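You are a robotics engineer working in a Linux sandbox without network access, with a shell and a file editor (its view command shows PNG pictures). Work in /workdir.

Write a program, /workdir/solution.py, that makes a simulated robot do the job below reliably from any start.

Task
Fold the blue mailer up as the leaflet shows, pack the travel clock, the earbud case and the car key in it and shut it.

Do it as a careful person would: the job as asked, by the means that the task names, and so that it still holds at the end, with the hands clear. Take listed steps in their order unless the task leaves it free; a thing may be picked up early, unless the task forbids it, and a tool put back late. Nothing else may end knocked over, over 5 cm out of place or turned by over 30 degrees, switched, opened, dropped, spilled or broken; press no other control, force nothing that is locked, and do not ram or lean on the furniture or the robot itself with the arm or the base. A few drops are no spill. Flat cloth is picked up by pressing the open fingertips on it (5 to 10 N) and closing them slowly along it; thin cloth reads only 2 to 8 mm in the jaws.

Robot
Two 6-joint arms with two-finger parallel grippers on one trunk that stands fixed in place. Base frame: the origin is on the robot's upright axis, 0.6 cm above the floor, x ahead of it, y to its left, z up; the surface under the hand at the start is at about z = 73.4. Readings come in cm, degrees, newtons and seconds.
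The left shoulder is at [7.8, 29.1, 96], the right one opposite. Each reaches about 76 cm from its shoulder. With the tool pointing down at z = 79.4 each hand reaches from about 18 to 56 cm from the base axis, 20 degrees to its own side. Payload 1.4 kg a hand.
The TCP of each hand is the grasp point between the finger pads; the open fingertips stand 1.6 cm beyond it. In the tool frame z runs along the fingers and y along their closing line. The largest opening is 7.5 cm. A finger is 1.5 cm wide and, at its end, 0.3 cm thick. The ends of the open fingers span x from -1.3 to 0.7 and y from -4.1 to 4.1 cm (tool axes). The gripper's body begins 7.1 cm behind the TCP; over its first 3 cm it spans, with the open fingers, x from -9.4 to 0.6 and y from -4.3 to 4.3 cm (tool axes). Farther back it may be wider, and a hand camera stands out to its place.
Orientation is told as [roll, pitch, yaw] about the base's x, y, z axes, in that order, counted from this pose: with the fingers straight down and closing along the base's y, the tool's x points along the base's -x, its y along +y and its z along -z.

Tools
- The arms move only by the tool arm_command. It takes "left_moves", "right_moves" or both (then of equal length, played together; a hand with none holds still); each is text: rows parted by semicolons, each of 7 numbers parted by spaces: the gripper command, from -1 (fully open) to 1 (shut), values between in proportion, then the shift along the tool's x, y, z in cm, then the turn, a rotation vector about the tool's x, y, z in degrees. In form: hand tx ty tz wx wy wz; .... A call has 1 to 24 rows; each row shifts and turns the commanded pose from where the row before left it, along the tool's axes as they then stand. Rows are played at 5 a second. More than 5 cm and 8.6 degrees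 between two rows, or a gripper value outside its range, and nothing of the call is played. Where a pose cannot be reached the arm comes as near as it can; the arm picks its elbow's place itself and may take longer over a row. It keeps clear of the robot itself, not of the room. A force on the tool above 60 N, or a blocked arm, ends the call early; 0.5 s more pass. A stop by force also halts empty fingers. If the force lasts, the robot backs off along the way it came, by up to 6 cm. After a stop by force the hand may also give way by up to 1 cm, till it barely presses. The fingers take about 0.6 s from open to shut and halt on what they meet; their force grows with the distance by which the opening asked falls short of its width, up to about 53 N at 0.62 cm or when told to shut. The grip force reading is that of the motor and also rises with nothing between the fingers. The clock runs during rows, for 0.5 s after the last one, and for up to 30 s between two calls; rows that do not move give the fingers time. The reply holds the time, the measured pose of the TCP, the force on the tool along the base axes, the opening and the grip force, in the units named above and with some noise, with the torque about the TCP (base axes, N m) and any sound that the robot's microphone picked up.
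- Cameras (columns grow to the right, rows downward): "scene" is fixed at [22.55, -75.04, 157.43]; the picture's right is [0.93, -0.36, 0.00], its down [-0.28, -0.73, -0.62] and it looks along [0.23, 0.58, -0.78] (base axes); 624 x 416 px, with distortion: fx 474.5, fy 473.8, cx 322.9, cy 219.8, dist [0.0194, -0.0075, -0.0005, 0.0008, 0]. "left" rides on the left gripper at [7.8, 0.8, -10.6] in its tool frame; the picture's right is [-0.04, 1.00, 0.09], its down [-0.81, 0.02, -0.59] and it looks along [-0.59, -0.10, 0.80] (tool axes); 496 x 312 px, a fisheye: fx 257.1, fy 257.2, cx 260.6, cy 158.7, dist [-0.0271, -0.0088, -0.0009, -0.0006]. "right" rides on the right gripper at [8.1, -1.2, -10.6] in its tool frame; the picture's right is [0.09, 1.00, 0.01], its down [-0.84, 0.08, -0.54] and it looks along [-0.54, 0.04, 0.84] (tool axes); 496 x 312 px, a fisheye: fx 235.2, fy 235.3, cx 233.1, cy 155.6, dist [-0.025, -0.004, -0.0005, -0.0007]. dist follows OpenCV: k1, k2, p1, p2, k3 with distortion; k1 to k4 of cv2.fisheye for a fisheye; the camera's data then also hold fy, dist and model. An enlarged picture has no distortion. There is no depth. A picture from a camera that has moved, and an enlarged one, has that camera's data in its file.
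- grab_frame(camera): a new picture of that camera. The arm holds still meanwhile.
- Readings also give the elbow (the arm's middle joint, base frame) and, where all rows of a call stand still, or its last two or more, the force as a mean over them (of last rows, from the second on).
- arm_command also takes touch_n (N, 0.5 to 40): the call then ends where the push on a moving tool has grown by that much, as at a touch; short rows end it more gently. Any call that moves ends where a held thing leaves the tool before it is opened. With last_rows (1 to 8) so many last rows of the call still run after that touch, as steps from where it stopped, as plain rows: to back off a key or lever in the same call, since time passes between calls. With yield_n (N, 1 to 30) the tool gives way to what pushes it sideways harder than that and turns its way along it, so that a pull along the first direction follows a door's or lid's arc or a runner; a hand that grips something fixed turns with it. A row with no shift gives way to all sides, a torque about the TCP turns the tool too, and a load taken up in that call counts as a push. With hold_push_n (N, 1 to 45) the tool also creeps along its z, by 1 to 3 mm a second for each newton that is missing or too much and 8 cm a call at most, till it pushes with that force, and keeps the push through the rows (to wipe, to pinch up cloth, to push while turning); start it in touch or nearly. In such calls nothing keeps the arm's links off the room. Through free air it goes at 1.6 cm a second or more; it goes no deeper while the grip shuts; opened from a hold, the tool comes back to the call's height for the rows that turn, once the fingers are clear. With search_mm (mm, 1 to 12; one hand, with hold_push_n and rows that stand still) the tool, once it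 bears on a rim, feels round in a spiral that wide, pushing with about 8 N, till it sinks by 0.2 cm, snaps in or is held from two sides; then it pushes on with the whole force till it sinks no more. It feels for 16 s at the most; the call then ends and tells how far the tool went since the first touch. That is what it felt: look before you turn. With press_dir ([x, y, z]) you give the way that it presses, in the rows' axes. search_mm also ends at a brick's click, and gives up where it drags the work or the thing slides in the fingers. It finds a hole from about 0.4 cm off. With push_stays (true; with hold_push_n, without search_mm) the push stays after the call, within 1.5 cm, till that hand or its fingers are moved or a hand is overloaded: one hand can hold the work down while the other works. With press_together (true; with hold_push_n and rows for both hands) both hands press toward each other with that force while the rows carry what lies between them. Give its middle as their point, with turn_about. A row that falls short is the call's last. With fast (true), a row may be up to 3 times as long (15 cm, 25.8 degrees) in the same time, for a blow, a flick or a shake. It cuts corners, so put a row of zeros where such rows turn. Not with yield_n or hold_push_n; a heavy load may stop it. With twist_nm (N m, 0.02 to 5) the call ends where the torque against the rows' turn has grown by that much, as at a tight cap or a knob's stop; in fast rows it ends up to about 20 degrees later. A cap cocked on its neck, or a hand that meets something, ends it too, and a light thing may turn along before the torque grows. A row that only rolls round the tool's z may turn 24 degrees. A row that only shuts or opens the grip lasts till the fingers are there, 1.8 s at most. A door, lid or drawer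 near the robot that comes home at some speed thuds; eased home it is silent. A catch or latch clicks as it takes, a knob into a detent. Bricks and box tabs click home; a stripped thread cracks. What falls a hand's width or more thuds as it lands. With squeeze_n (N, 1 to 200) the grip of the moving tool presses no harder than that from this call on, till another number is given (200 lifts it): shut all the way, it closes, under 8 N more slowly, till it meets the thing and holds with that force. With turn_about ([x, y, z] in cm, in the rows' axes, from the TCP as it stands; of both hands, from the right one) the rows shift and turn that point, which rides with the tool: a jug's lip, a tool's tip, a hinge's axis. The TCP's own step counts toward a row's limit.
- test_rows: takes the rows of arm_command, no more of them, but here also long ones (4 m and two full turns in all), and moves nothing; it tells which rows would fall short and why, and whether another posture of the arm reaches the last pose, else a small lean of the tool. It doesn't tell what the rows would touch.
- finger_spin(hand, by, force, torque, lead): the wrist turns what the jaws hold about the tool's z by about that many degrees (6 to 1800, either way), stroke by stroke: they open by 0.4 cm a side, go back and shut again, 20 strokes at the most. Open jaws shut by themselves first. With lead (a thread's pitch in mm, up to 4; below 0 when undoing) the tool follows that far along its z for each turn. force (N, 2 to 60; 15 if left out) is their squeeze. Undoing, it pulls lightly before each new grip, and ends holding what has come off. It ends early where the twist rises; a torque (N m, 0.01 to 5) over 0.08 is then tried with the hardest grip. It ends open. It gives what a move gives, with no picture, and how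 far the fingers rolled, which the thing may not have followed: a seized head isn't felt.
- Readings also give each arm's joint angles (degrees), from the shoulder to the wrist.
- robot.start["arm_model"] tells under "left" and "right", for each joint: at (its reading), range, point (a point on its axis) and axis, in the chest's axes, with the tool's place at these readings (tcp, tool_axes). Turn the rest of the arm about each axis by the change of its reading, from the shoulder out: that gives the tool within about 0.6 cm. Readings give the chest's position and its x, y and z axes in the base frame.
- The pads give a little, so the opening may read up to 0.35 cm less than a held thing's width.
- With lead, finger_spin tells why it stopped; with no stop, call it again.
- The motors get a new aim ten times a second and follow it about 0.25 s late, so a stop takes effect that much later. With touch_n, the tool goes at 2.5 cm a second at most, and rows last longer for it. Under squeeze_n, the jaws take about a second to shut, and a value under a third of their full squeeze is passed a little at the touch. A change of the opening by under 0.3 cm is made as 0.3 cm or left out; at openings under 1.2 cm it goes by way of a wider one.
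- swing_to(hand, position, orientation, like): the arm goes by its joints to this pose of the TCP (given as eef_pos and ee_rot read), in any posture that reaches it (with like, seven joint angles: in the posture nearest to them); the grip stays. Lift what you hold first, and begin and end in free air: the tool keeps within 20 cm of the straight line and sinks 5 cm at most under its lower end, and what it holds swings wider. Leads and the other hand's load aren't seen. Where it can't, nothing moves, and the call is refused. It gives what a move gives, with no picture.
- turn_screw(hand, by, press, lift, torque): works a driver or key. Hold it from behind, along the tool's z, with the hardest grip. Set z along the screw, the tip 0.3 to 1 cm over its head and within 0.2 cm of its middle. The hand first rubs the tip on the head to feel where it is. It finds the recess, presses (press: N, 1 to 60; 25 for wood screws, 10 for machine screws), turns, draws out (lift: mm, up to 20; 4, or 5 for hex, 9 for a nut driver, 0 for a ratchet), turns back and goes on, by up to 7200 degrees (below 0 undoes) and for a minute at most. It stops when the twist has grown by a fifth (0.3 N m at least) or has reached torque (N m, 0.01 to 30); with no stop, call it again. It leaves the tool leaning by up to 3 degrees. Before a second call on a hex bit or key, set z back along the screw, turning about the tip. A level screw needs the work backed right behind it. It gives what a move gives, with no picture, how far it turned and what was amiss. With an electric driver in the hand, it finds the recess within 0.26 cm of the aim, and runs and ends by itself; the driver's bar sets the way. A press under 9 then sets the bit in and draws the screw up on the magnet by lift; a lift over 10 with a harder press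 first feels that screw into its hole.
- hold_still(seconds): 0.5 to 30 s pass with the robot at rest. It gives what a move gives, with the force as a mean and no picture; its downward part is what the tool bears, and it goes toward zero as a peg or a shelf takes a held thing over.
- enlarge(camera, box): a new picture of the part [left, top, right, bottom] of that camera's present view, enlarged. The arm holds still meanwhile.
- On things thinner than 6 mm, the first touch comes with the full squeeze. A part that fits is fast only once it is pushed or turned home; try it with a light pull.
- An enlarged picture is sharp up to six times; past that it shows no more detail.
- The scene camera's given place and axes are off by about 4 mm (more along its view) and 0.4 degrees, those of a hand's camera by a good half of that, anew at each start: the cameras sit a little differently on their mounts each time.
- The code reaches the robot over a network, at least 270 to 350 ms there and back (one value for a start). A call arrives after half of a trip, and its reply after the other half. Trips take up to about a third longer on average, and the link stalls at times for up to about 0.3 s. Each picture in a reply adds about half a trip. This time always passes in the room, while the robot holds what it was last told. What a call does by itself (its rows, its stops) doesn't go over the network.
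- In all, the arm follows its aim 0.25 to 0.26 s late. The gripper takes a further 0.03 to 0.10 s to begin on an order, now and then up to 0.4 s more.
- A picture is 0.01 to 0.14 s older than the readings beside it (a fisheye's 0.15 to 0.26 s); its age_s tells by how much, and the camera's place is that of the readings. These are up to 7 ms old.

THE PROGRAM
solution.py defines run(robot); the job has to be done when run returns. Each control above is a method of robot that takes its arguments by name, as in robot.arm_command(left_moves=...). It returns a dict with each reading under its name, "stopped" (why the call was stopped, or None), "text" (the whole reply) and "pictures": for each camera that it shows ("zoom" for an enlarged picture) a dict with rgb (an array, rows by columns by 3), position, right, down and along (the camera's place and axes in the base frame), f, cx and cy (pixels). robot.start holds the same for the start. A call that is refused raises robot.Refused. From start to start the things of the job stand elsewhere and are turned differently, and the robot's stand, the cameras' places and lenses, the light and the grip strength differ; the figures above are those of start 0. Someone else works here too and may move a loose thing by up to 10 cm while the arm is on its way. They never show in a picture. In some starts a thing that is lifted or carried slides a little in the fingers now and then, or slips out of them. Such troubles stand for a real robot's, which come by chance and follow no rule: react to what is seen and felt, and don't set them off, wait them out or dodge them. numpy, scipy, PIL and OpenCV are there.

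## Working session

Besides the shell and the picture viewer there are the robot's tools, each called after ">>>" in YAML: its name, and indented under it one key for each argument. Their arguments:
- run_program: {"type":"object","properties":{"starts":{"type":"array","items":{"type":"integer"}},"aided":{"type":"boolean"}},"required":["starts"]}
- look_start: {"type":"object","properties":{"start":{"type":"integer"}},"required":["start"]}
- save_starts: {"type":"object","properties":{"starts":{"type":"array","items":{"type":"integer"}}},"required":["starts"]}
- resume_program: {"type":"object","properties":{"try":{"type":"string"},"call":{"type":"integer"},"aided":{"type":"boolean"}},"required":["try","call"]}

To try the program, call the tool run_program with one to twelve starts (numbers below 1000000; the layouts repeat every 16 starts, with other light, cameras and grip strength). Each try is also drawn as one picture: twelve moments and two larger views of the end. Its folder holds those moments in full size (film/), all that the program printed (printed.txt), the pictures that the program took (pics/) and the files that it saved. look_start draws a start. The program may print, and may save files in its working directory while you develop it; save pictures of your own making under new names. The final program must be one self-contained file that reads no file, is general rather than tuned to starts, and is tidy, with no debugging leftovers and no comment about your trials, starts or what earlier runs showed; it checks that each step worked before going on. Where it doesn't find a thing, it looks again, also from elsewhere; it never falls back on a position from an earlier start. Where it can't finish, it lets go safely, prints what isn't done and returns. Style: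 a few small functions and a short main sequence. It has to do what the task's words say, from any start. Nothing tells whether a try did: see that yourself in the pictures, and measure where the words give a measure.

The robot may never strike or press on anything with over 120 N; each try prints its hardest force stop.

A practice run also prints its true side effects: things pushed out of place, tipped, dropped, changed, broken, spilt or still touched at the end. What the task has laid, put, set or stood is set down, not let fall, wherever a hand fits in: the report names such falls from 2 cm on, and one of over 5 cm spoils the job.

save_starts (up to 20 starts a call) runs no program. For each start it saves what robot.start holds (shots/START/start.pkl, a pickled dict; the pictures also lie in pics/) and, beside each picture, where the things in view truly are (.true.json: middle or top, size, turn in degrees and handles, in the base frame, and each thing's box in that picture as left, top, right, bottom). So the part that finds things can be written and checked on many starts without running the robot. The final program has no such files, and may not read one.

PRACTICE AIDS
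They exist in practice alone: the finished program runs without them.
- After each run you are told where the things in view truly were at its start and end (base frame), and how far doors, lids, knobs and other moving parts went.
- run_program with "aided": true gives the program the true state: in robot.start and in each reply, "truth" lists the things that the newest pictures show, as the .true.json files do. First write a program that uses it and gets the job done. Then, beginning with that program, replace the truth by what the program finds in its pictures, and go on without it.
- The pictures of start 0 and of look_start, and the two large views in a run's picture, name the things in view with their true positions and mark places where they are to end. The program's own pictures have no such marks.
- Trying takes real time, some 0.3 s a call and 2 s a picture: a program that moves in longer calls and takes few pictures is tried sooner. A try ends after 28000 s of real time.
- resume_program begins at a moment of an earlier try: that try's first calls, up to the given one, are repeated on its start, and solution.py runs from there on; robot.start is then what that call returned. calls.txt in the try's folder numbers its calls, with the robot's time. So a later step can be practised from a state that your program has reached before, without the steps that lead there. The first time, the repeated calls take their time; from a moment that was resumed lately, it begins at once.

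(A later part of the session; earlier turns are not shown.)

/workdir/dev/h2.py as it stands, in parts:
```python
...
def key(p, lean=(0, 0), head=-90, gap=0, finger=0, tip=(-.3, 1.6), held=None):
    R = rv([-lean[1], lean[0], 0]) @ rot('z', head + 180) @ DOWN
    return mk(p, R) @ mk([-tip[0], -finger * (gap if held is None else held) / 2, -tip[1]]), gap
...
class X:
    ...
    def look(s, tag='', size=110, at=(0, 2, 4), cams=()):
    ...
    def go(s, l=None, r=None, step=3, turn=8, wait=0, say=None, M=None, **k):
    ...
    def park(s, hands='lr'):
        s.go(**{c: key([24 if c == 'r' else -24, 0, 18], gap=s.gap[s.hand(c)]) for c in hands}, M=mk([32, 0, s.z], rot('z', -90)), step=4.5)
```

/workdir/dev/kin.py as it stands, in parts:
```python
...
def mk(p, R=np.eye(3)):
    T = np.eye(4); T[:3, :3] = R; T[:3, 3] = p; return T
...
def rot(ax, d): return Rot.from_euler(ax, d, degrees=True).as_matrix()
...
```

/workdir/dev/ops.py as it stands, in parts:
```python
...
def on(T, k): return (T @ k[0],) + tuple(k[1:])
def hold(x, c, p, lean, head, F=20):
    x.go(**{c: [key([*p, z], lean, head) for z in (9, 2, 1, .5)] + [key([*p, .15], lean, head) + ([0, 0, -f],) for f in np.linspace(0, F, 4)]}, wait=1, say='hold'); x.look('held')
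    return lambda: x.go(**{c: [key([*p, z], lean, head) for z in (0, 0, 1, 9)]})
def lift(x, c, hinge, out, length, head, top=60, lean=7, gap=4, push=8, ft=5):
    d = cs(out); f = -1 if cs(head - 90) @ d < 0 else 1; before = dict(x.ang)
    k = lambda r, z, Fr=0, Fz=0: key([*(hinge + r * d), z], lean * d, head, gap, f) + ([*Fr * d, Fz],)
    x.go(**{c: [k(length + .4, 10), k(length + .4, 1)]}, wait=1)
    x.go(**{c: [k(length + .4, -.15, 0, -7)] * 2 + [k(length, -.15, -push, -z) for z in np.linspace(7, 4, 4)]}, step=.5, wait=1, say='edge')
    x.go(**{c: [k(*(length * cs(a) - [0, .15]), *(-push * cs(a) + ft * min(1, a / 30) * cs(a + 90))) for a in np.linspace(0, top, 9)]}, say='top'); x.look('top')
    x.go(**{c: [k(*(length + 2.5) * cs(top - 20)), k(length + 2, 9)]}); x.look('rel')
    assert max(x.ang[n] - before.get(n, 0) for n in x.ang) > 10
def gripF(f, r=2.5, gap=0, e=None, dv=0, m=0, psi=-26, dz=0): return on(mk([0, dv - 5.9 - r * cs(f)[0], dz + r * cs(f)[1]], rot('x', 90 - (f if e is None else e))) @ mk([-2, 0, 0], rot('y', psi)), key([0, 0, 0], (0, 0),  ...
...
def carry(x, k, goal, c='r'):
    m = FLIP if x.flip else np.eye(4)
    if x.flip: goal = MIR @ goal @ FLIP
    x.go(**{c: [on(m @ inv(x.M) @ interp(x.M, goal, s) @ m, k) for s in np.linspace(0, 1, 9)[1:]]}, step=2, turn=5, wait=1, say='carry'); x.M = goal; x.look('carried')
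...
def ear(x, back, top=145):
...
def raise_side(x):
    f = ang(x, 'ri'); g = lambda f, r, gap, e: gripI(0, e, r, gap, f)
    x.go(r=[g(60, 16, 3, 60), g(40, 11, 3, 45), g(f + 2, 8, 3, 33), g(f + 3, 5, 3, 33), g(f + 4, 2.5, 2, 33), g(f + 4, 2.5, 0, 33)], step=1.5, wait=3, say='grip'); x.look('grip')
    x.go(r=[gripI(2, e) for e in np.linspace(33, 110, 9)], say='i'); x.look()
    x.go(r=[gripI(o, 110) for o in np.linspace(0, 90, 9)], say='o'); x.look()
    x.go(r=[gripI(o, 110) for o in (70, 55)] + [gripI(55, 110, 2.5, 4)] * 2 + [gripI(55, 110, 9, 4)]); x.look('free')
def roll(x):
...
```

```bash
cd /workdir; cat /tmp/m.py; echo ------; cat dev/h2.py; echo ------; cat dev/kin.py; cat dev/mk.sh
```

```text
def main(x):
    if x.real:
        G = lambda *a: gripF(*a, psi=-8); B = np.linspace(135, 150, 6)
        x.go(l=[on(mk([0, 1, 1.2]), gripL(b, 0, 85)) for b in B], r=[on(mk([0, 1, .2]), G(42))], say=150); x.look()
        x.go(l=[on(mk([0, 0, .8]), gripL(b, 0, 45 + .3 * b)) for b in np.linspace(140, 80, 7)]); x.look('back')
        x.go(r=[G(a) for a in (55, 65, 78)], l=[gripL(80, 0, 73, 2.5, 6)] * 3 + [gripL(80, 0, 73, 9, 6)]); x.look('free')
        x.go(l=key([-8, 28, 25], (0, 0), 180)); x.go(l=key([-30, 0, 18]), M=mk([32, 0, x.z], rot('z', -90)))
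        carry(x, on(mk([0, 0, .4]), G(80)), mk([39, 0, x.z], rot('z', -90)))
        x.go(r=[G(80, 2.5, 4)] * 3 + [G(80, 10, 4)]); x.park(); x.look('placed')
    x.go(r=key([24, 0, 12], (7, 0), -90)); hold(x, 'l', (-3, 0), (-22, -15), -135)
    if x.real: lift(x, 'r', np.array([16.82, 0]), 0, 6.14, -90, top=65, push=9, ft=3)
    ear(x, 1); ear(x, 0); raise_side(x); roll(x)
------
LOG = []
np.set_printoptions(suppress=True, linewidth=200, precision=2)
PIVOTS={'back wall':(0,5.9),'front wall':(0,-5.9),'left outer wall':(-9.83,0),'right outer wall':(9.83,0)}
SHORT={'front wall':'F','back wall':'B','lid':'lid','tuck flap':'flap'}
for n in('left','right'): SHORT.update({n+' front ear':n[0]+'fe',n+' back ear':n[0]+'be',n+' outer wall':n[0]+'o',n+' wall top':n[0]+'t',n+' inner wall':n[0]+'i',n+' lid wing':n[0]+'w'})
FLIP = np.diag([-1., 1, 1, 1])
def cs(a): return np.array([np.cos(np.radians(a)), np.sin(np.radians(a))])
def key(p, lean=(0, 0), head=-90, gap=0, finger=0, tip=(-.3, 1.6), held=None):
    R = rv([-lean[1], lean[0], 0]) @ rot('z', head + 180) @ DOWN
    return mk(p, R) @ mk([-tip[0], -finger * (gap if held is None else held) / 2, -tip[1]]), gap
class Counted:
    def __init__(s, r): s.r = r; s.start = r.start; s.n = 0
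    def __getattr__(s, k):
        def f(**a): s.n += 1; return getattr(s.r, k)(**a)
        return f
STATES = {}
class X:
    def __init__(s, robot, th=None):
        s.real = not isinstance(getattr(robot, '__dict__', {}).get('frames'), list); s.robot = robot = Counted(robot)
        if RESUME and s.real: s.__dict__.update(pickle.loads(RESUME)); robot.n = s.n; return
        s.r = robot.start if 'left_eef_pos' in robot.start else robot.hold_still(seconds=.5)
        s.cmd = {h: read_pose(s.r, h) for h in HANDS}; s.gap = {h: float(np.clip(s.r[h + '_finger_gap'], 0, 7.5)) for h in HANDS}
        s.th = {h: np.array(TH[h]) * s.real for h in HANDS}
        s.cam = robot.grab_frame(camera='scene')['pictures']['scene']; s.M = None; s.z = 73.5; s.flip = False; s.ang = {}
    def look(s, tag='', size=110, at=(0, 2, 4), cams=()):
        T = {}
        if s.M is None: rs = [s.robot.grab_frame(camera='scene')]
        else:
            c = s.cam; d = app(s.M, np.array(at) * [-1 if s.flip else 1, 1, 1]) - c['position']; x = c['cx'] + c['f'] * (d @ c['right']) / (d @ c['along']); y = c['cy'] + c['f'] * (d @ c['down']) / (d @ c['along'])
            rs = [s.robot.enlarge(camera='scene', box=[x - size, y - size / 1.5, x + size, y + size / 1.5])]
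        rs += [s.robot.grab_frame(camera=s.hand(c)) for c in cams]
        for r in rs:
            for t in r['truth']: T[t['name']] = t
        if 'blue mailer' in T:
            m = T['blue mailer']; A = [(0, 0)]; B = [m['centre'][:2]]; yaw = m['yaw']
            for n, p in PIVOTS.items():
                if 'blue mailer ' + n in T: A.append(p); B.append(T['blue mailer ' + n]['pivot'][:2])
            A = np.array(A) @ [1, 1j]; B = np.array(B) @ [1, 1j]
            r = np.sum((B - B.mean()) * np.conj(A - A.mean())) + 40 * np.exp(1j * np.radians(yaw)); r /= abs(r); c = B.mean() - r * A.mean()
            s.M = mk([c.real, c.imag, s.z], rot('z', np.degrees(np.angle(r))))
            print('LOOK', tag, s.M[:2, 3], m['centre'][2], '%.1f' % np.degrees(np.angle(r)), 'tilt', m['tilt'], end=' ')
        else: print('LOOK', tag, end=' ')
        s.T = T; ang = {SHORT[n[12:]]: t['now'] for n, t in T.items() if 'now' in t}
        ch = {k: v for k, v in sorted(ang.items()) if abs(v - s.ang.get(k, 0)) > .9}; s.ang.update(ch)
        s.n = s.robot.n; print(' '.join('%s=%.0f' % kv for kv in ch.items()), '#%d' % s.n)
        if s.real:
            s.cam.pop('rgb', 0); s.r = {k: v for k, v in s.r.items() if k not in ('pictures', 'truth', 'text')}
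            STATES[s.n] = pickle.dumps({k: v for k, v in s.__dict__.items() if k not in ('robot', 'T')}); pickle.dump(STATES, open('states.pkl', 'wb'))
    def hand(s, c): return HANDS[(c[0] == 'r') != s.flip]
    def tocmd(s, h, W):
        C = W
        for _ in range(3): C = C @ inv(true_pose(h, C, s.th[h])) @ W
        return C
    def now(s, c):
        h = s.hand(c); T = inv(s.M) @ true_pose(h, read_pose(s.r, h), s.th[h]); return FLIP @ T @ MIR if s.flip else T
    def rows(s, h, path, step, turn, M):
        A, g0 = s.cmd[h], s.gap[h]; out = []
        for B, g, *F in path:
            F = np.r_[F[0] if F else [0, 0, 0], 0, 0, 0][:6] * ([-1, 1, 1, 1, -1, -1] if s.flip else 1)
            B = loaded(h, s.tocmd(h, M @ (FLIP @ B @ MIR if s.flip else B)), (F.reshape(2, 3) @ M[:3, :3].T).ravel()); e = diff(A, B); n = max(1, int(np.ceil(max(np.linalg.norm(e[:3]) / step, np.linalg.norm(e[3:]) / turn))))
            out += [(interp(A, B, (k + 1) / n), g0 + (g - g0) * (k + 1) / n) for k in range(n)]; A, g0 = B, g
        m = min((margin(h, T), i, ik(h, T).round().tolist()) for i, (T, _) in enumerate(out))
        if m[0] < 3: print('   margin', h, '%.1f' % m[0], m[1:], len(out))
        if m[0] < 0: raise Exception('unreachable')
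        return out
    def go(s, l=None, r=None, step=3, turn=8, wait=0, say=None, M=None, **k):
        P = {s.hand(c): p for c, p in (('l', l), ('r', r)) if p is not None}
        R = {h: s.rows(h, p if isinstance(p, list) else [p], step, turn, s.M if M is None else M) for h, p in P.items()}
        n = max(map(len, R.values())) + wait
        for h in R: R[h] += [R[h][-1]] * (n - len(R[h]))
        for i in range(0, n, 24):
            a = {}
            for h in R:
                t = []
                for T, g in R[h][i:i + 24]:
                    D = inv(s.cmd[h]) @ T; t.append(' '.join('%.4f' % v for v in [np.clip(1 - g / 3.75, -1, 1), *D[:3, 3], *vr(D[:3, :3])])); s.cmd[h] = T; s.gap[h] = g
                a[h + '_moves'] = '; '.join(t)
            s.r = r = s.robot.arm_command(**a, **k)
            LOG.append([(h, s.cmd[h], read_pose(r, h), r[h + '_ft_force'], r[h + '_torque']) for h in HANDS]); s.real and pickle.dump(LOG, open('log.pkl', 'wb'))
            extra = [l for l in r['text'].split('\n') if l and not l.startswith(('clock', 'left_', 'right_', 'chest', 'left joints', 'right joints', 'stops so', 'stopped in'))]
            if extra or r['stopped']: print('   !!', r['stopped'], extra)
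            if 'out of reach' in r['text'] or 'passed its limit' in (r['stopped'] or ''): raise Exception('short')
            if r['stopped']:
                for h in R: s.cmd[h] = read_pose(r, h)
                break
        if say:
            for c in 'lr':
                h = s.hand(c)
                if h in R: print('  ', say, c, 'tip', app(s.now(c), [-.3, 0, 1.6]), 'lag', diff(s.cmd[h], read_pose(r, h)).round(1), 'F', r[h + '_ft_force'], 'T', r[h + '_torque'], 'gap', r[h + '_finger_gap'], r[h + '_grip_force'])
        return r
    def park(s, hands='lr'):
        s.go(**{c: key([24 if c == 'r' else -24, 0, 18], gap=s.gap[s.hand(c)]) for c in hands}, M=mk([32, 0, s.z], rot('z', -90)), step=4.5)
------
import numpy as np, pickle, cv2
from scipy.spatial.transform import Rotation as Rot
from scipy.optimize import least_squares
HANDS = ('left', 'right')
DOWN = np.diag([-1., 1, -1])
MIR = np.diag([1., -1, 1, 1])
LO = np.array([-148, -88, 22, -88, 2, -118.]); HI = np.array([173, 118, 175, 88, 178, 118.])
def mk(p, R=np.eye(3)):
    T = np.eye(4); T[:3, :3] = R; T[:3, 3] = p; return T
def rv(w): return cv2.Rodrigues(np.radians(np.asarray(w, float)))[0]
def vr(R): return Rot.from_matrix(R).as_rotvec(degrees=True)
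def rot(ax, d): return Rot.from_euler(ax, d, degrees=True).as_matrix()
def about(p, w):
    R = rv(w); return mk(p - R @ np.asarray(p, float), R)
def inv(T): return np.linalg.inv(T)
def unit(v): return np.asarray(v, float) / np.linalg.norm(v)
def app(T, p): return np.asarray(p, float) @ T[:3, :3].T + T[:3, 3]
def read_pose(r, h): return mk(r[h + '_eef_pos'], rot('xyz', r[h + '_ee_rot']) @ DOWN)
def ik(h, T):
    if h == 'right': T = MIR @ T @ MIR
    x, z = T[:3, 0], T[:3, 2]
    w = T[:3, 3] - 16.63 * z - 4.39 * x - [6, 30, 96]
    a = np.arctan2(w[1], w[0]); out = np.array([np.cos(a), np.sin(a), 0]); side = np.array([-out[1], out[0], 0])
    pitch = np.arctan2(z @ out, z[2]) % (2 * np.pi)
    ax5 = -out * np.cos(pitch) + [0, 0, np.sin(pitch)]
    r, up = w @ out - 2 - 7.4 * np.sin(pitch), w[2] - 7.4 * np.cos(pitch)
    c = (r * r + up * up - 26.4 ** 2 - 25.22 ** 2) / (2 * 26.4 * 25.22)
    bend = np.arccos(np.clip(c, -1, 1)) - max(c - 1, 0)
    q2 = np.arctan2(r, up) - np.arctan2(25.22 * np.sin(bend), 26.4 + 25.22 * np.cos(bend)); q3 = bend + np.arctan2(6, 24.5)
    return np.degrees([-a, q2, q3, pitch - q2 - q3, np.arccos(np.clip(-z @ side, -1, 1)), np.arctan2(-ax5 @ T[:3, 1], -ax5 @ x)])
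def margin(h, T):
    q = ik(h, T); return min((q - LO).min(), (HI - q).min())
REST = np.array([0, 0, 90, 90, 90, 0.])
AXES = np.array([[0, 0, -1], [0, 1, 0], [0, 1, 0], [0, 1, 0], [1, 0, 0], [0, 0, 1.]])
PIV = np.array([[6, 30, 96], [8, 30, 96], [8, 30, 122.4], [32.5, 30, 128.4], [32.5, 30, 121], [32.5, 30, 121]])
MASS = [(0, (6, 30, 96)), (1.4, (8, 30, 109)), (1., (20, 30, 127)), (.45, (35, 30, 122)), (.4, (32.5, 30, 118)), (.6, (32, 30, 113))]
def fk(h, q):
    T = np.eye(4); ax = []; pv = []; cm = []
    for a, p, d, (m, c) in zip(AXES, PIV, q - REST, MASS):
        T = T @ about(p, a * d); ax.append(T[:3, :3] @ a); pv.append(app(T, p)); cm.append(m * np.r_[app(T, c), 1])
    cm = np.cumsum(np.array(cm)[::-1], 0)[::-1]; lever = cm[:, :3] - cm[:, 3:] * pv; ax = np.array(ax)
    load = .0981 * (lever[:, 0] * ax[:, 1] - lever[:, 1] * ax[:, 0])
    T = T @ mk([28.11, 30, 104.37], DOWN)
    return (MIR @ T @ MIR if h == 'right' else T), load
def true_pose(h, T, th):
    q = ik(h, T); F, load = fk(h, q)
    return mk(th[12:15]) @ about([30, 0, 80], th[15:18]) @ fk(h, q + th[:6] + th[6:12] * load)[0] @ inv(F) @ T
def interp(A, B, s): return mk(A[:3, 3] + s * (B[:3, 3] - A[:3, 3]), A[:3, :3] @ rv(s * vr(A[:3, :3].T @ B[:3, :3])))
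def diff(A, B): return np.r_[B[:3, 3] - A[:3, 3], vr(B[:3, :3] @ A[:3, :3].T)]
KP = np.array([206, 226, 257, 11, 11, 8.4])
def loaded(h, T, F, at=(-.3, 0, 1.6)):
    if not np.any(F): return T
    F = np.r_[F, 0, 0, 0][:6]; q = ik(h, T); A = fk(h, q)[0]; E = mk(at)
    J = np.array([diff(A @ E, fk(h, q + .1 * d)[0] @ E) for d in np.eye(6)]) * 10 * ([.573] * 3 + [1] * 3)
    return fk(h, q + np.degrees(J @ F / KP))[0] @ inv(A) @ T
#!/bin/sh
# mk.sh [RUN CALL]
cd /workdir
python3 -c "
import sys,glob,pickle
print('RESUME =',pickle.load(open(glob.glob('runs/%s*/states.pkl'%sys.argv[1])[0],'rb'))[int(sys.argv[2])] if sys.argv[1:] else None)" "$@" > /tmp/state.py
cat /tmp/state.py dev/kin.py dev/th8.py dev/h2.py dev/ops.py - > solution.py
cat >> solution.py <<'F'
def run(robot):
    try: main(X(robot))
    except Exception as e:
        import traceback; print(repr(e), [f.line[:70] for f in traceback.extract_tb(e.__traceback__)[1:-1]])
F
```

```bash
cd /workdir; cat dev/ops.py; ls dev runs
```

```text
HINGE = {'F': (None, (0, -5.9), -90), 'B': (None, (0, 5.9), 90), 'lid': ('B', (0, 12.21), 90), 'flap': ('lid', (0, 23.67), 90)}
for n, m, o in (('l', -1, 180), ('r', 1, 0)):
    HINGE.update({n + 'fe': ('F', (9.48 * m, -9), o), n + 'be': ('B', (9.48 * m, 9), o), n + 'o': (None, (9.83 * m, 0), o), n + 't': (n + 'o', (16.12 * m, 0), o), n + 'i': (n + 't', (16.82 * m, 0), o), n + 'w': ('lid', (8.69 * m, 19), o)})
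def fold(name, **ang):
    if name is None: return np.eye(4)
    up, p, o = HINGE[name]; return fold(up, **ang) @ about([*p, 0], np.r_[cs(o - 90), 0] * ang.get(name, 0))
def on(T, k): return (T @ k[0],) + tuple(k[1:])
def hold(x, c, p, lean, head, F=20):
    x.go(**{c: [key([*p, z], lean, head) for z in (9, 2, 1, .5)] + [key([*p, .15], lean, head) + ([0, 0, -f],) for f in np.linspace(0, F, 4)]}, wait=1, say='hold'); x.look('held')
    return lambda: x.go(**{c: [key([*p, z], lean, head) for z in (0, 0, 1, 9)]})
def lift(x, c, hinge, out, length, head, top=60, lean=7, gap=4, push=8, ft=5):
    d = cs(out); f = -1 if cs(head - 90) @ d < 0 else 1; before = dict(x.ang)
    k = lambda r, z, Fr=0, Fz=0: key([*(hinge + r * d), z], lean * d, head, gap, f) + ([*Fr * d, Fz],)
    x.go(**{c: [k(length + .4, 10), k(length + .4, 1)]}, wait=1)
    x.go(**{c: [k(length + .4, -.15, 0, -7)] * 2 + [k(length, -.15, -push, -z) for z in np.linspace(7, 4, 4)]}, step=.5, wait=1, say='edge')
    x.go(**{c: [k(*(length * cs(a) - [0, .15]), *(-push * cs(a) + ft * min(1, a / 30) * cs(a + 90))) for a in np.linspace(0, top, 9)]}, say='top'); x.look('top')
    x.go(**{c: [k(*(length + 2.5) * cs(top - 20)), k(length + 2, 9)]}); x.look('rel')
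    assert max(x.ang[n] - before.get(n, 0) for n in x.ang) > 10
def gripF(f, r=2.5, gap=0, e=None, dv=0, m=0, psi=-26, dz=0): return on(mk([0, dv - 5.9 - r * cs(f)[0], dz + r * cs(f)[1]], rot('x', 90 - (f if e is None else e))) @ mk([-2, 0, 0], rot('y', psi)), key([0, 0, 0], (0, 0), 180, gap)) + ([0, 0, 0, -m, 0, 0],)
def front_wall(x, top=148, shift=-8):
    off = hold(x, 'l', (-3, -1.5), (-5, 28), 180); lift(x, 'r', np.array([-3, -5.9]), -90, 6.29, 180, top=65)
    f = x.ang['F']; grip = gripF
    x.go(r=[grip(40, 11, 3, 45), grip(f + 2, 8, 3, 33), grip(f + 3, 5, 3, 33), grip(f + 4, 2.5, 2, 33), grip(f + 4, 2.5, 0, 33)], step=1.2, wait=3, say='grip'); x.look('grip')
    off(); x.go(l=key([-3, 24, 12], (0, 10), 180))
    x.go(r=[grip(a, dv=shift * (a - 33) / 27) for a in np.linspace(33, 60, 9)], wait=3, say='up'); x.look('up')
    for a0, a1 in ((60, 90), (90, 120), (120, top), (top, 120), (120, 80)):
        x.go(r=[grip(a) for a in np.linspace(a0, a1, 6)], wait=3, say=a1); x.look()
def carry(x, k, goal, c='r'):
    m = FLIP if x.flip else np.eye(4)
    if x.flip: goal = MIR @ goal @ FLIP
    x.go(**{c: [on(m @ inv(x.M) @ interp(x.M, goal, s) @ m, k) for s in np.linspace(0, 1, 9)[1:]]}, step=2, turn=5, wait=1, say='carry'); x.M = goal; x.look('carried')
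def gripL(b, l, e, r=2.5, gap=0, f=None): return key([-1, *([5.9, 0] + 6.31 * cs(b) + 11.46 * cs(b + l) + r * cs(e if f is None else f))], (-5, 90 - e), 185, gap)
def take_flap(x):
    x.go(l=key([-3, 36, 12], (0, 15), 180, 4))
    if x.real: off = hold(x, 'r', (-3, 20), (-12, -26), 180); lift(x, 'l', np.array([-3, 23.67]), 90, 5.76, 180, top=65)
    f = x.ang['flap']; g = lambda f, r, gap, e: gripL(0, 0, e, r, gap, f)
    x.go(l=[g(60, 16, 3, 60), g(40, 11, 3, 45), g(f + 2, 7.5, 3, 33), g(f + 3, 5, 3, 33), g(f + 4, 2.5, 2, 33), g(f + 4, 2.5, 0, 33)], step=1.2, wait=3, say='grip'); x.look('grip')
    if x.real: off()
def back_wall(x):
    off = hold(x, 'r', (-3, 1), (-5, -28), 180, F=14)
    for b0, b1 in ((0, 25), (25, 60), (60, 105)):
        x.go(l=[gripL(b, 0, 33 + .6 * b) for b in np.linspace(b0, b1, 7)], step=2, say=b1); x.look()
    off(); x.go(r=key([-3, -28, 12], (0, -28), 180)); x.look('off')
    x.go(l=[gripL(b, 0, 98) for b in np.linspace(105, 148, 7)], step=2, say='top'); x.look()
def back_wall(x):
    hold(x, 'r', (-3, .5), (-5, -28), 180, F=14)
    for b0, b1 in ((0, 25), (25, 60), (60, 95)):
        x.go(l=[gripL(b, 0, 33 + .35 * b) + ([0, *(1.3 * cs(b + 90) - b / 14 * cs(b))],) for b in np.linspace(b0, b1, 7)], step=2, say=b1); x.look()
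    x.go(r=[key([-3, v, z], (-5, -28), 180) for v, z in ((.5, 0), (.5, 1), (-3, 8), (-25, 12))]); x.look('off')
    x.go(l=[on(mk([0, (b - 95) / 12, 0]), gripL(b, 0, b * .8 - 12)) + ([0, -max(0, 115 - b) / 10, -3 - max(0, 115 - b) / 5],) for b in np.linspace(95, 146, 9)], step=2, say='top'); x.look()
def back_wall(x):
    off = hold(x, 'r', (-3, 1.5), (-5, -16), 180, F=16)
    x.go(l=[gripL(b, 0, 33 + .35 * b) + ([0, *(1.3 * cs(b + 90))],) for b in np.linspace(0, 62, 9)], step=2, say='B'); x.look()
    x.go(l=[gripL(b, 0, 33 + .35 * b) for b in (50, 40, 30, 22)]); off(); x.look('rest'); G = lambda *a: gripF(*a, psi=-8)
    x.go(r=[G(78, 10, 4), G(78, 2.5, 4), G(78)], wait=3, say='grip'); x.go(r=[G(a) for a in (65, 55, 45)]); x.look('F')
    for b0, b1 in ((62, 110), (110, 146)):
        x.go(l=[gripL(b, 0, 28 + .45 * b) + ([0, *(1.3 * cs(b + 90) - [0, 4])],) for b in np.linspace(b0, b1, 7)], step=2, say=b1); x.look()
    return G
def back_wall(x, held=False):
    if not held: hold(x, 'r', (-3, 1.5), (-5, -16), 180, F=16)
    for b0, b1 in ((0, 40), (40, 95)):
        x.go(l=[gripL(b, 0, 33 + .45 * b) + ([0, *(1.3 * cs(b + 90) + 6 * cs(b))],) for b in np.linspace(b0, b1, 9)], step=2, say='B'); x.look()
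    x.go(l=[on(mk([0, 0, .5]), gripL(b, 0, 33 + .45 * b)) for b in (85, 70, 60, 48)])
    x.go(r=[key([-3, 1.5, z], (-5, -16), 180) for z in (0, 0, 1, 9)]); x.look('rest'); G = lambda *a: gripF(*a, psi=-8)
    x.go(r=[G(78, 10, 4), G(78, 2.5, 4), G(78)], wait=3, say='grip'); x.go(r=[G(a) for a in (65, 55)]); x.look('F')
    for b0, b1, dv in ((50, 110, 7), (110, 135, 3), (135, 148, 0)):
        S = np.linspace(0, 1, 20); sh = lambda s, z: mk([0, s * dv, z]); B = b0 + S * (b1 - b0)
        x.go(l=[on(sh(s, 1.2), gripL(b, 0, 33 + .5 * b)) + ([0, *(1.3 * cs(b + 90))],) for s, b in zip(S, B)], r=[on(sh(s, .2), G(np.interp(b, [110, 140], [55, 42]))) for s, b in zip(S, B)], step=4, say=b1); x.look()
    x.go(l=[on(mk([0, 0, .8]), gripL(b, 0, 33 + .5 * b)) for b in np.linspace(140, 80, 7)]); x.look('back')
    x.go(r=[G(a) for a in (55, 65, 78)], l=[gripL(80, 0, 73, 2.5, 6)] * 3 + [gripL(80, 0, 73, 9, 6)]); x.look('free')
    return G
def ang(x, n): return x.ang.get(n if not x.flip or n in ('F', 'B', 'lid', 'flap') else 'lr'[n[0] == 'l'] + n[1:], 0)
def ear(x, back, top=145):
    n, w, m = ('rbe', 'B', 1) if back else ('rfe', 'F', -1)
    def k(a, off=0, up=0):
        p = app(fold(n, **{w: ang(x, w), n: a}), [13.9, m * 7.6, -.55 - off]); I = lambda *v: np.interp(a, [0, 90, 140], v)
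        return key(p + [.4 * up, 0, up], (I(27, 25, 25), I(8, 0, 0)) if back else (I(5, 12, 28), I(-28, -18, 0)), I(-90, -125, -170) if back else -170)
    x.go(r=[k(0, 1.5, 14), k(0, 1.5)], wait=1); x.look('at')
    x.go(r=[k(a) for a in np.linspace(0, 90, 8)], say='90'); x.look()
    x.go(r=[k(a) for a in np.linspace(90, top, 6)], wait=1, say='top'); x.look()
    x.go(r=[k(a) for a in np.linspace(top, 90, 4)] + [k(75), k(75, 0, 10)]); x.look(n)
def gripI(o, e, r=2.5, gap=0, f=None): return on(mk([0, -1.5, 0]) @ mk(np.insert([9.83, 0] + 6.99 * cs(o) + r * cs(e if f is None else f), 1, 0), rot('y', 90 - e)), key([0, 0, 0], (0, -12), -90, gap))
def raise_side(x):
    f = ang(x, 'ri'); g = lambda f, r, gap, e: gripI(0, e, r, gap, f)
    x.go(r=[g(60, 16, 3, 60), g(40, 11, 3, 45), g(f + 2, 8, 3, 33), g(f + 3, 5, 3, 33), g(f + 4, 2.5, 2, 33), g(f + 4, 2.5, 0, 33)], step=1.5, wait=3, say='grip'); x.look('grip')
    x.go(r=[gripI(2, e) for e in np.linspace(33, 110, 9)], say='i'); x.look()
    x.go(r=[gripI(o, 110) for o in np.linspace(0, 90, 9)], say='o'); x.look()
    x.go(r=[gripI(o, 110) for o in (70, 55)] + [gripI(55, 110, 2.5, 4)] * 2 + [gripI(55, 110, 9, 4)]); x.look('free')
def roll(x):
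    o0, i0 = ang(x, 'ro'), ang(x, 'ri') + ang(x, 'rt')
    def k(o, t, i, off=0, gap=None):
        p = app(fold('ri', ro=o, rt=t, ri=i), [21.1, -.5, -.25 - off]); return key(p, (0, -25), -90, min(6, 10.1 - p[0]) if gap is None else gap, 1)
    x.go(r=[on(mk([0, 0, 6]), k(o0, 0, i0, 2, 6)), k(o0, 0, i0, 2, 6)]); x.look('at')
    x.go(r=[k(o0 + (90 - o0) * s, 0, i0 + (90 - i0) * s, 0, 6) for s in np.linspace(0, 1, 7)], say='180'); x.look()
    x.go(r=[k(90, 45 * s, 90) for s in np.linspace(0, 1, 5)], say='225'); x.look()
    x.go(r=[k(90, 45 + 30 * s, 90 + 13 * s) for s in np.linspace(0, 1, 7)], wait=2, say='268'); x.look()
    x.go(r=key([9.48, -.5, 2.2], (0, -25), -90, 0), wait=3, say='shut'); x.look()
dev:
base0.py
e1.py
e2.py
exp.py
fitflat.py
h2.py
kin.py
mk.sh
mock.py
model.py
mont.py
ops.py
phys.py
sim.py
t.py
th8.py
util.py

runs:
002_start3
003_start8
004_start8
005_start8
006_start8
007_start8
008_start8
009_start8
010_start8
011_start8
012_start8
013_start8
014_start8
015_start8
016_start8
017_start8
018_start8
019_start8
020_start1
020_start2
020_start5
020_start8
021_start8
022_start8
023_start8
024_start8
025_start8
026_start8
027_start8
028_start8
029_start8
030_start8
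031_start8
032_start8
033_start8
034_start8
035_start8
```

>>> resume_program:
  try: "035_start8"
  call: 87
  aided: true

```text
start 8: the program ran to its end; ended at 178 s after 8 calls; force stops 0; side effects: lp box front is still touched; picture: runs/036_start8/film.png
truly, at the start (base frame, cm): blue mailer middle [40.1, 9.6, 73.5], turned -112.0 degrees; travel clock middle [52.6, 41.3, 74.2], turned -87.0 degrees; blue mailer inside top [40.5, 9.4, 73.7], turned -112.0 degrees; earbud case middle [25.8, 42.6, 74.5], turned -94.0 degrees; car key middle [44.0, -30.2, 74.2], turned -148.0 degrees; blue mailer left front ear middle [36.5, 24.2, 73.5], turned to -0.0 degrees (shut 90.0, open 0.0); blue mailer left wall top middle [46.4, 24.8, 73.5], turned to 0.0 degrees (shut 90.0, open 0.0); blue mailer left inner wall middle [47.7, 28.0, 73.5], turned to 0.0 degrees (shut 90.0, open 0.0); blue mailer left outer wall middle [45.1, 21.6, 73.5], turned to -0.0 degrees (shut 90.0, open 0.0); blue mailer front wall middle [31.8, 13.0, 73.5], turned to 0.0 degrees (shut 90.0, open 0.0); blue mailer left back ear middle [53.0, 17.4, 73.5], turned to 0.0 degrees (shut 90.0, open 0.0); blue mailer right inner wall middle [32.6, -8.9, 73.5], turned to 0.0 degrees (shut 90.0, open 0.0); blue mailer right front ear middle [27.3, 1.7, 73.5], turned to -0.0 degrees (shut 90.0, open 0.0); blue mailer back wall middle [48.5, 6.1, 73.5], turned to -0.0 degrees (shut 90.0, open 0.0); blue mailer right wall top middle [33.9, -5.7, 73.5], turned to 0.0 degrees (shut 90.0, open 0.0); blue mailer right outer wall middle [35.2, -2.5, 73.5], turned to -0.0 degrees (shut 90.0, open 0.0)
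truly, at the end (base frame, cm): blue mailer middle [35.6, -10.0, 73.7], turned 170.0 degrees; travel clock middle [52.6, 41.3, 74.2], turned -87.0 degrees; blue mailer inside top [35.6, -10.4, 73.8], turned 170.0 degrees; earbud case middle [25.8, 42.6, 74.5], turned -94.0 degrees; car key middle [43.8, -30.8, 74.2], turned -145.0 degrees; blue mailer front wall middle [36.8, -3.5, 76.7], turned to 76.8 degrees (shut 90.0, open 0.0); blue mailer tuck flap middle [33.7, -22.7, 92.8], turned to -24.4 degrees (shut 90.0, open 0.0); blue mailer right front ear middle [24.9, -1.2, 76.8], turned to -4.8 degrees (shut 90.0, open 0.0); blue mailer right outer wall middle [22.8, -7.7, 73.9], turned to 0.3 degrees (shut 90.0, open 0.0); blue mailer lid middle [34.2, -19.3, 85.2], turned to 1.1 degrees (shut 90.0, open 0.0); blue mailer back wall middle [34.5, -16.7, 76.7], turned to 72.8 degrees (shut 90.0, open 0.0); blue mailer left front ear middle [48.8, -5.4, 76.4], turned to -4.8 degrees (shut 90.0, open 0.0); blue mailer right wall top middle [19.4, -7.1, 73.9], turned to -0.0 degrees (shut 90.0, open 0.0); blue mailer right back ear middle [22.6, -14.6, 76.7], turned to -1.2 degrees (shut 90.0, open 0.0); blue mailer right lid wing middle [23.3, -17.4, 85.4], turned to 0.5 degrees (shut 90.0, open 0.0); blue mailer left outer wall middle [48.4, -12.2, 73.5], turned to 0.9 degrees (shut 90.0, open 0.0)
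truly, parts that move: blue mailer left front ear turns from 90 (shut) to 0 (open) degrees: -0 at the start, -4.9 to -0 on the way, -4.8 at the end; blue mailer left wall top turns from 90 (shut) to 0 (open) degrees: 0 at the start, 0 to 0 on the way, 0 at the end; blue mailer left inner wall turns from 90 (shut) to 0 (open) degrees: 0 at the start, 0 to 0 on the way, 0 at the end; blue mailer left outer wall turns from 90 (shut) to 0 (open) degrees: -0 at the start, -0.9 to 0.9 on the way, 0.9 at the end; blue mailer front wall turns from 90 (shut) to 0 (open) degrees: 0 at the start, 0 to 77 on the way, 76.8 at the end; blue mailer left back ear turns from 90 (shut) to 0 (open) degrees: 0 at the start, 0 to 0.7 on the way, 0.7 at the end; blue mailer right inner wall turns from 90 (shut) to 0 (open) degrees: 0 at the start, 0 to 0 on the way, -0 at the end; blue mailer right front ear turns from 90 (shut) to 0 (open) degrees: -0 at the start, -6.5 to -0 on the way, -4.8 at the end
   150 l tip [-1.11 -8.1  12.95] lag [-0.1 -0.2  0.4 -0.3 -0.1  2.6] F [0.5, -0.2, 4.5] T [-0.15, 0.07, 0.46] gap 0.22 50.7
   150 r tip [-1.89 -7.23  1.71] lag [ 0.2  0.4 -0.2  0.5 -0.8  0.3] F [-0.5, 0.3, 0.1] T [0.11, 0.0, -0.35] gap 0.22 50.5
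LOOK  [ 35.63 -10.29] 73.6 170.8 tilt 1 B=138 F=42 flap=-66 lid=14 rbe=-4 #89
LOOK back [ 35.32 -10.42] 73.8 170.2 tilt 0 B=81 flap=-16 lid=3 #91
LOOK free [ 35.62 -10.  ] 73.7 170.0 tilt 1 B=73 F=77 flap=-24 lid=1 rbe=-1 #93
   margin left -26.5 (23, [54.0, 35.0, 105.0, 36.0, 102.0, 144.0]) 24
Exception('unreachable') ["carry(x, on(mk([0, 0, .4]), G(80)), mk([39, 0, x.z], rot('z', -90)))", 'x.go(**{c: [on(m @ inv(x.M) @ interp(x.M, goal, s) @ m, k) for s in np', 'R = {h: s.rows(h, p if isinstance(p, list) else [p], step, turn, s.M i']
```

```bash
cd /workdir/dev; cat > /tmp/m.py <<'E'
def main(x):
    G = lambda *a: gripF(*a, psi=-8)
    x.go(r=[G(80, 2.5, 4)] * 3 + [G(80, 10, 4)]); x.park('r'); x.look()
    x.go(l=[G(80, 22, 4), G(80, 10, 4), G(80, 2.5, 4), G(80)], wait=3)
    carry(x, on(mk([0, 0, .4]), G(80)), mk([39, 0, x.z], rot('z', -90)), 'l')
    x.go(l=[G(80, 2.5, 4)] * 3 + [G(80, 10, 4)]); x.look('placed')
    x.go(r=key([24, 0, 12], (7, 0), -90)); hold(x, 'l', (-3, 0), (-22, -15), -135)
    if x.real: lift(x, 'r', np.array([16.82, 0]), 0, 6.14, -90, top=65, push=9, ft=3)
    ear(x, 1); ear(x, 0); raise_side(x); roll(x)
E
cat ../runs/036_start8/calls.txt | tail -12 | cut -c1-150
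```

```text
84 159.4 s arm_command
85 159.8 s enlarge
86 164.8 s arm_command
87 165.1 s enlarge
88 167.5 s arm_command
89 167.8 s enlarge
90 171.4 s arm_command
91 171.8 s enlarge
92 173.9 s arm_command
93 174.2 s enlarge
94 176.4 s arm_command
95 178.2 s arm_command
```

```bash
cd /workdir/dev; ./mk.sh 036 93 < /tmp/m.py
```

```text
(no output)
```

>>> resume_program:
  try: "036_start8"
  call: 93
  aided: true

```text
start 8: the program ran to its end; ended at 179 s after 3 calls; force stops 0; side effects: none; picture: runs/037_start8/film.png
truly, at the start (base frame, cm): blue mailer middle [40.1, 9.6, 73.5], turned -112.0 degrees; travel clock middle [52.6, 41.3, 74.2], turned -87.0 degrees; blue mailer inside top [40.5, 9.4, 73.7], turned -112.0 degrees; earbud case middle [25.8, 42.6, 74.5], turned -94.0 degrees; car key middle [44.0, -30.2, 74.2], turned -148.0 degrees; blue mailer left front ear middle [36.5, 24.2, 73.5], turned to -0.0 degrees (shut 90.0, open 0.0); blue mailer left wall top middle [46.4, 24.8, 73.5], turned to 0.0 degrees (shut 90.0, open 0.0); blue mailer left inner wall middle [47.7, 28.0, 73.5], turned to 0.0 degrees (shut 90.0, open 0.0); blue mailer left outer wall middle [45.1, 21.6, 73.5], turned to -0.0 degrees (shut 90.0, open 0.0); blue mailer front wall middle [31.8, 13.0, 73.5], turned to 0.0 degrees (shut 90.0, open 0.0); blue mailer left back ear middle [53.0, 17.4, 73.5], turned to 0.0 degrees (shut 90.0, open 0.0); blue mailer right inner wall middle [32.6, -8.9, 73.5], turned to 0.0 degrees (shut 90.0, open 0.0); blue mailer right front ear middle [27.3, 1.7, 73.5], turned to -0.0 degrees (shut 90.0, open 0.0); blue mailer back wall middle [48.5, 6.1, 73.5], turned to -0.0 degrees (shut 90.0, open 0.0); blue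 mailer right wall top middle [33.9, -5.7, 73.5], turned to 0.0 degrees (shut 90.0, open 0.0); blue mailer right outer wall middle [35.2, -2.5, 73.5], turned to -0.0 degrees (shut 90.0, open 0.0)
truly, at the end (base frame, cm): blue mailer middle [35.6, -10.0, 73.5], turned 170.0 degrees; travel clock middle [52.6, 41.3, 74.2], turned -87.0 degrees; blue mailer inside top [35.6, -10.4, 73.7], turned 170.0 degrees; earbud case middle [25.8, 42.6, 74.5], turned -94.0 degrees; car key middle [43.8, -30.8, 74.2], turned -145.0 degrees; blue mailer tuck flap middle [33.4, -22.7, 92.6], turned to -24.5 degrees (shut 90.0, open 0.0); blue mailer lid middle [34.0, -19.3, 85.0], turned to 1.0 degrees (shut 90.0, open 0.0); blue mailer right lid wing middle [23.1, -17.4, 85.1], turned to 0.5 degrees (shut 90.0, open 0.0); blue mailer left lid wing middle [44.9, -21.2, 85.1], turned to 0.5 degrees (shut 90.0, open 0.0); blue mailer back wall middle [34.4, -16.8, 76.5], turned to 72.5 degrees (shut 90.0, open 0.0); blue mailer right back ear middle [22.5, -14.7, 76.4], turned to -1.2 degrees (shut 90.0, open 0.0); blue mailer left back ear middle [46.4, -18.9, 76.4], turned to -1.2 degrees (shut 90.0, open 0.0); blue mailer right front ear middle [24.9, -1.2, 76.4], turned to -4.8 degrees (shut 90.0, open 0.0); blue mailer front wall middle [36.8, -3.5, 76.6], turned to 76.8 degrees (shut 90.0, open 0.0); blue mailer right outer wall middle [22.8, -7.8, 73.5], turned to -0.0 degrees (shut 90.0, open 0.0); blue mailer left outer wall middle [48.4, -12.3, 73.5], turned to 0.7 degrees (shut 90.0, open 0.0)
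truly, parts that move: blue mailer left front ear turns from 90 (shut) to 0 (open) degrees: -0 at the start, -4.9 to -0 on the way, -4.8 at the end; blue mailer left wall top turns from 90 (shut) to 0 (open) degrees: 0 at the start, 0 to 0 on the way, 0 at the end; blue mailer left inner wall turns from 90 (shut) to 0 (open) degrees: 0 at the start, 0 to 0 on the way, 0 at the end; blue mailer left outer wall turns from 90 (shut) to 0 (open) degrees: -0 at the start, -1 to 0.9 on the way, 0.7 at the end; blue mailer front wall turns from 90 (shut) to 0 (open) degrees: 0 at the start, 0 to 76.8 on the way, 76.8 at the end; blue mailer left back ear turns from 90 (shut) to 0 (open) degrees: 0 at the start, -1.2 to 0 on the way, -1.2 at the end; blue mailer right inner wall turns from 90 (shut) to 0 (open) degrees: 0 at the start, 0 to 0 on the way, -0 at the end; blue mailer right front ear turns from 90 (shut) to 0 (open) degrees: -0 at the start, -4.9 to -0 on the way, -4.8 at the end
LOOK  [ 35.6 -10. ] 73.5 170.1 tilt 0 lbe=-1 #96
   margin right -17.9 (7, [46.0, 55.0, 25.0, 106.0, 104.0, 55.0]) 17
Exception('unreachable') ['x.go(l=[G(80, 22, 4), G(80, 10, 4), G(80, 2.5, 4), G(80)], wait=3)', 'R = {h: s.rows(h, p if isinstance(p, list) else [p], step, turn, s.M i']
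```

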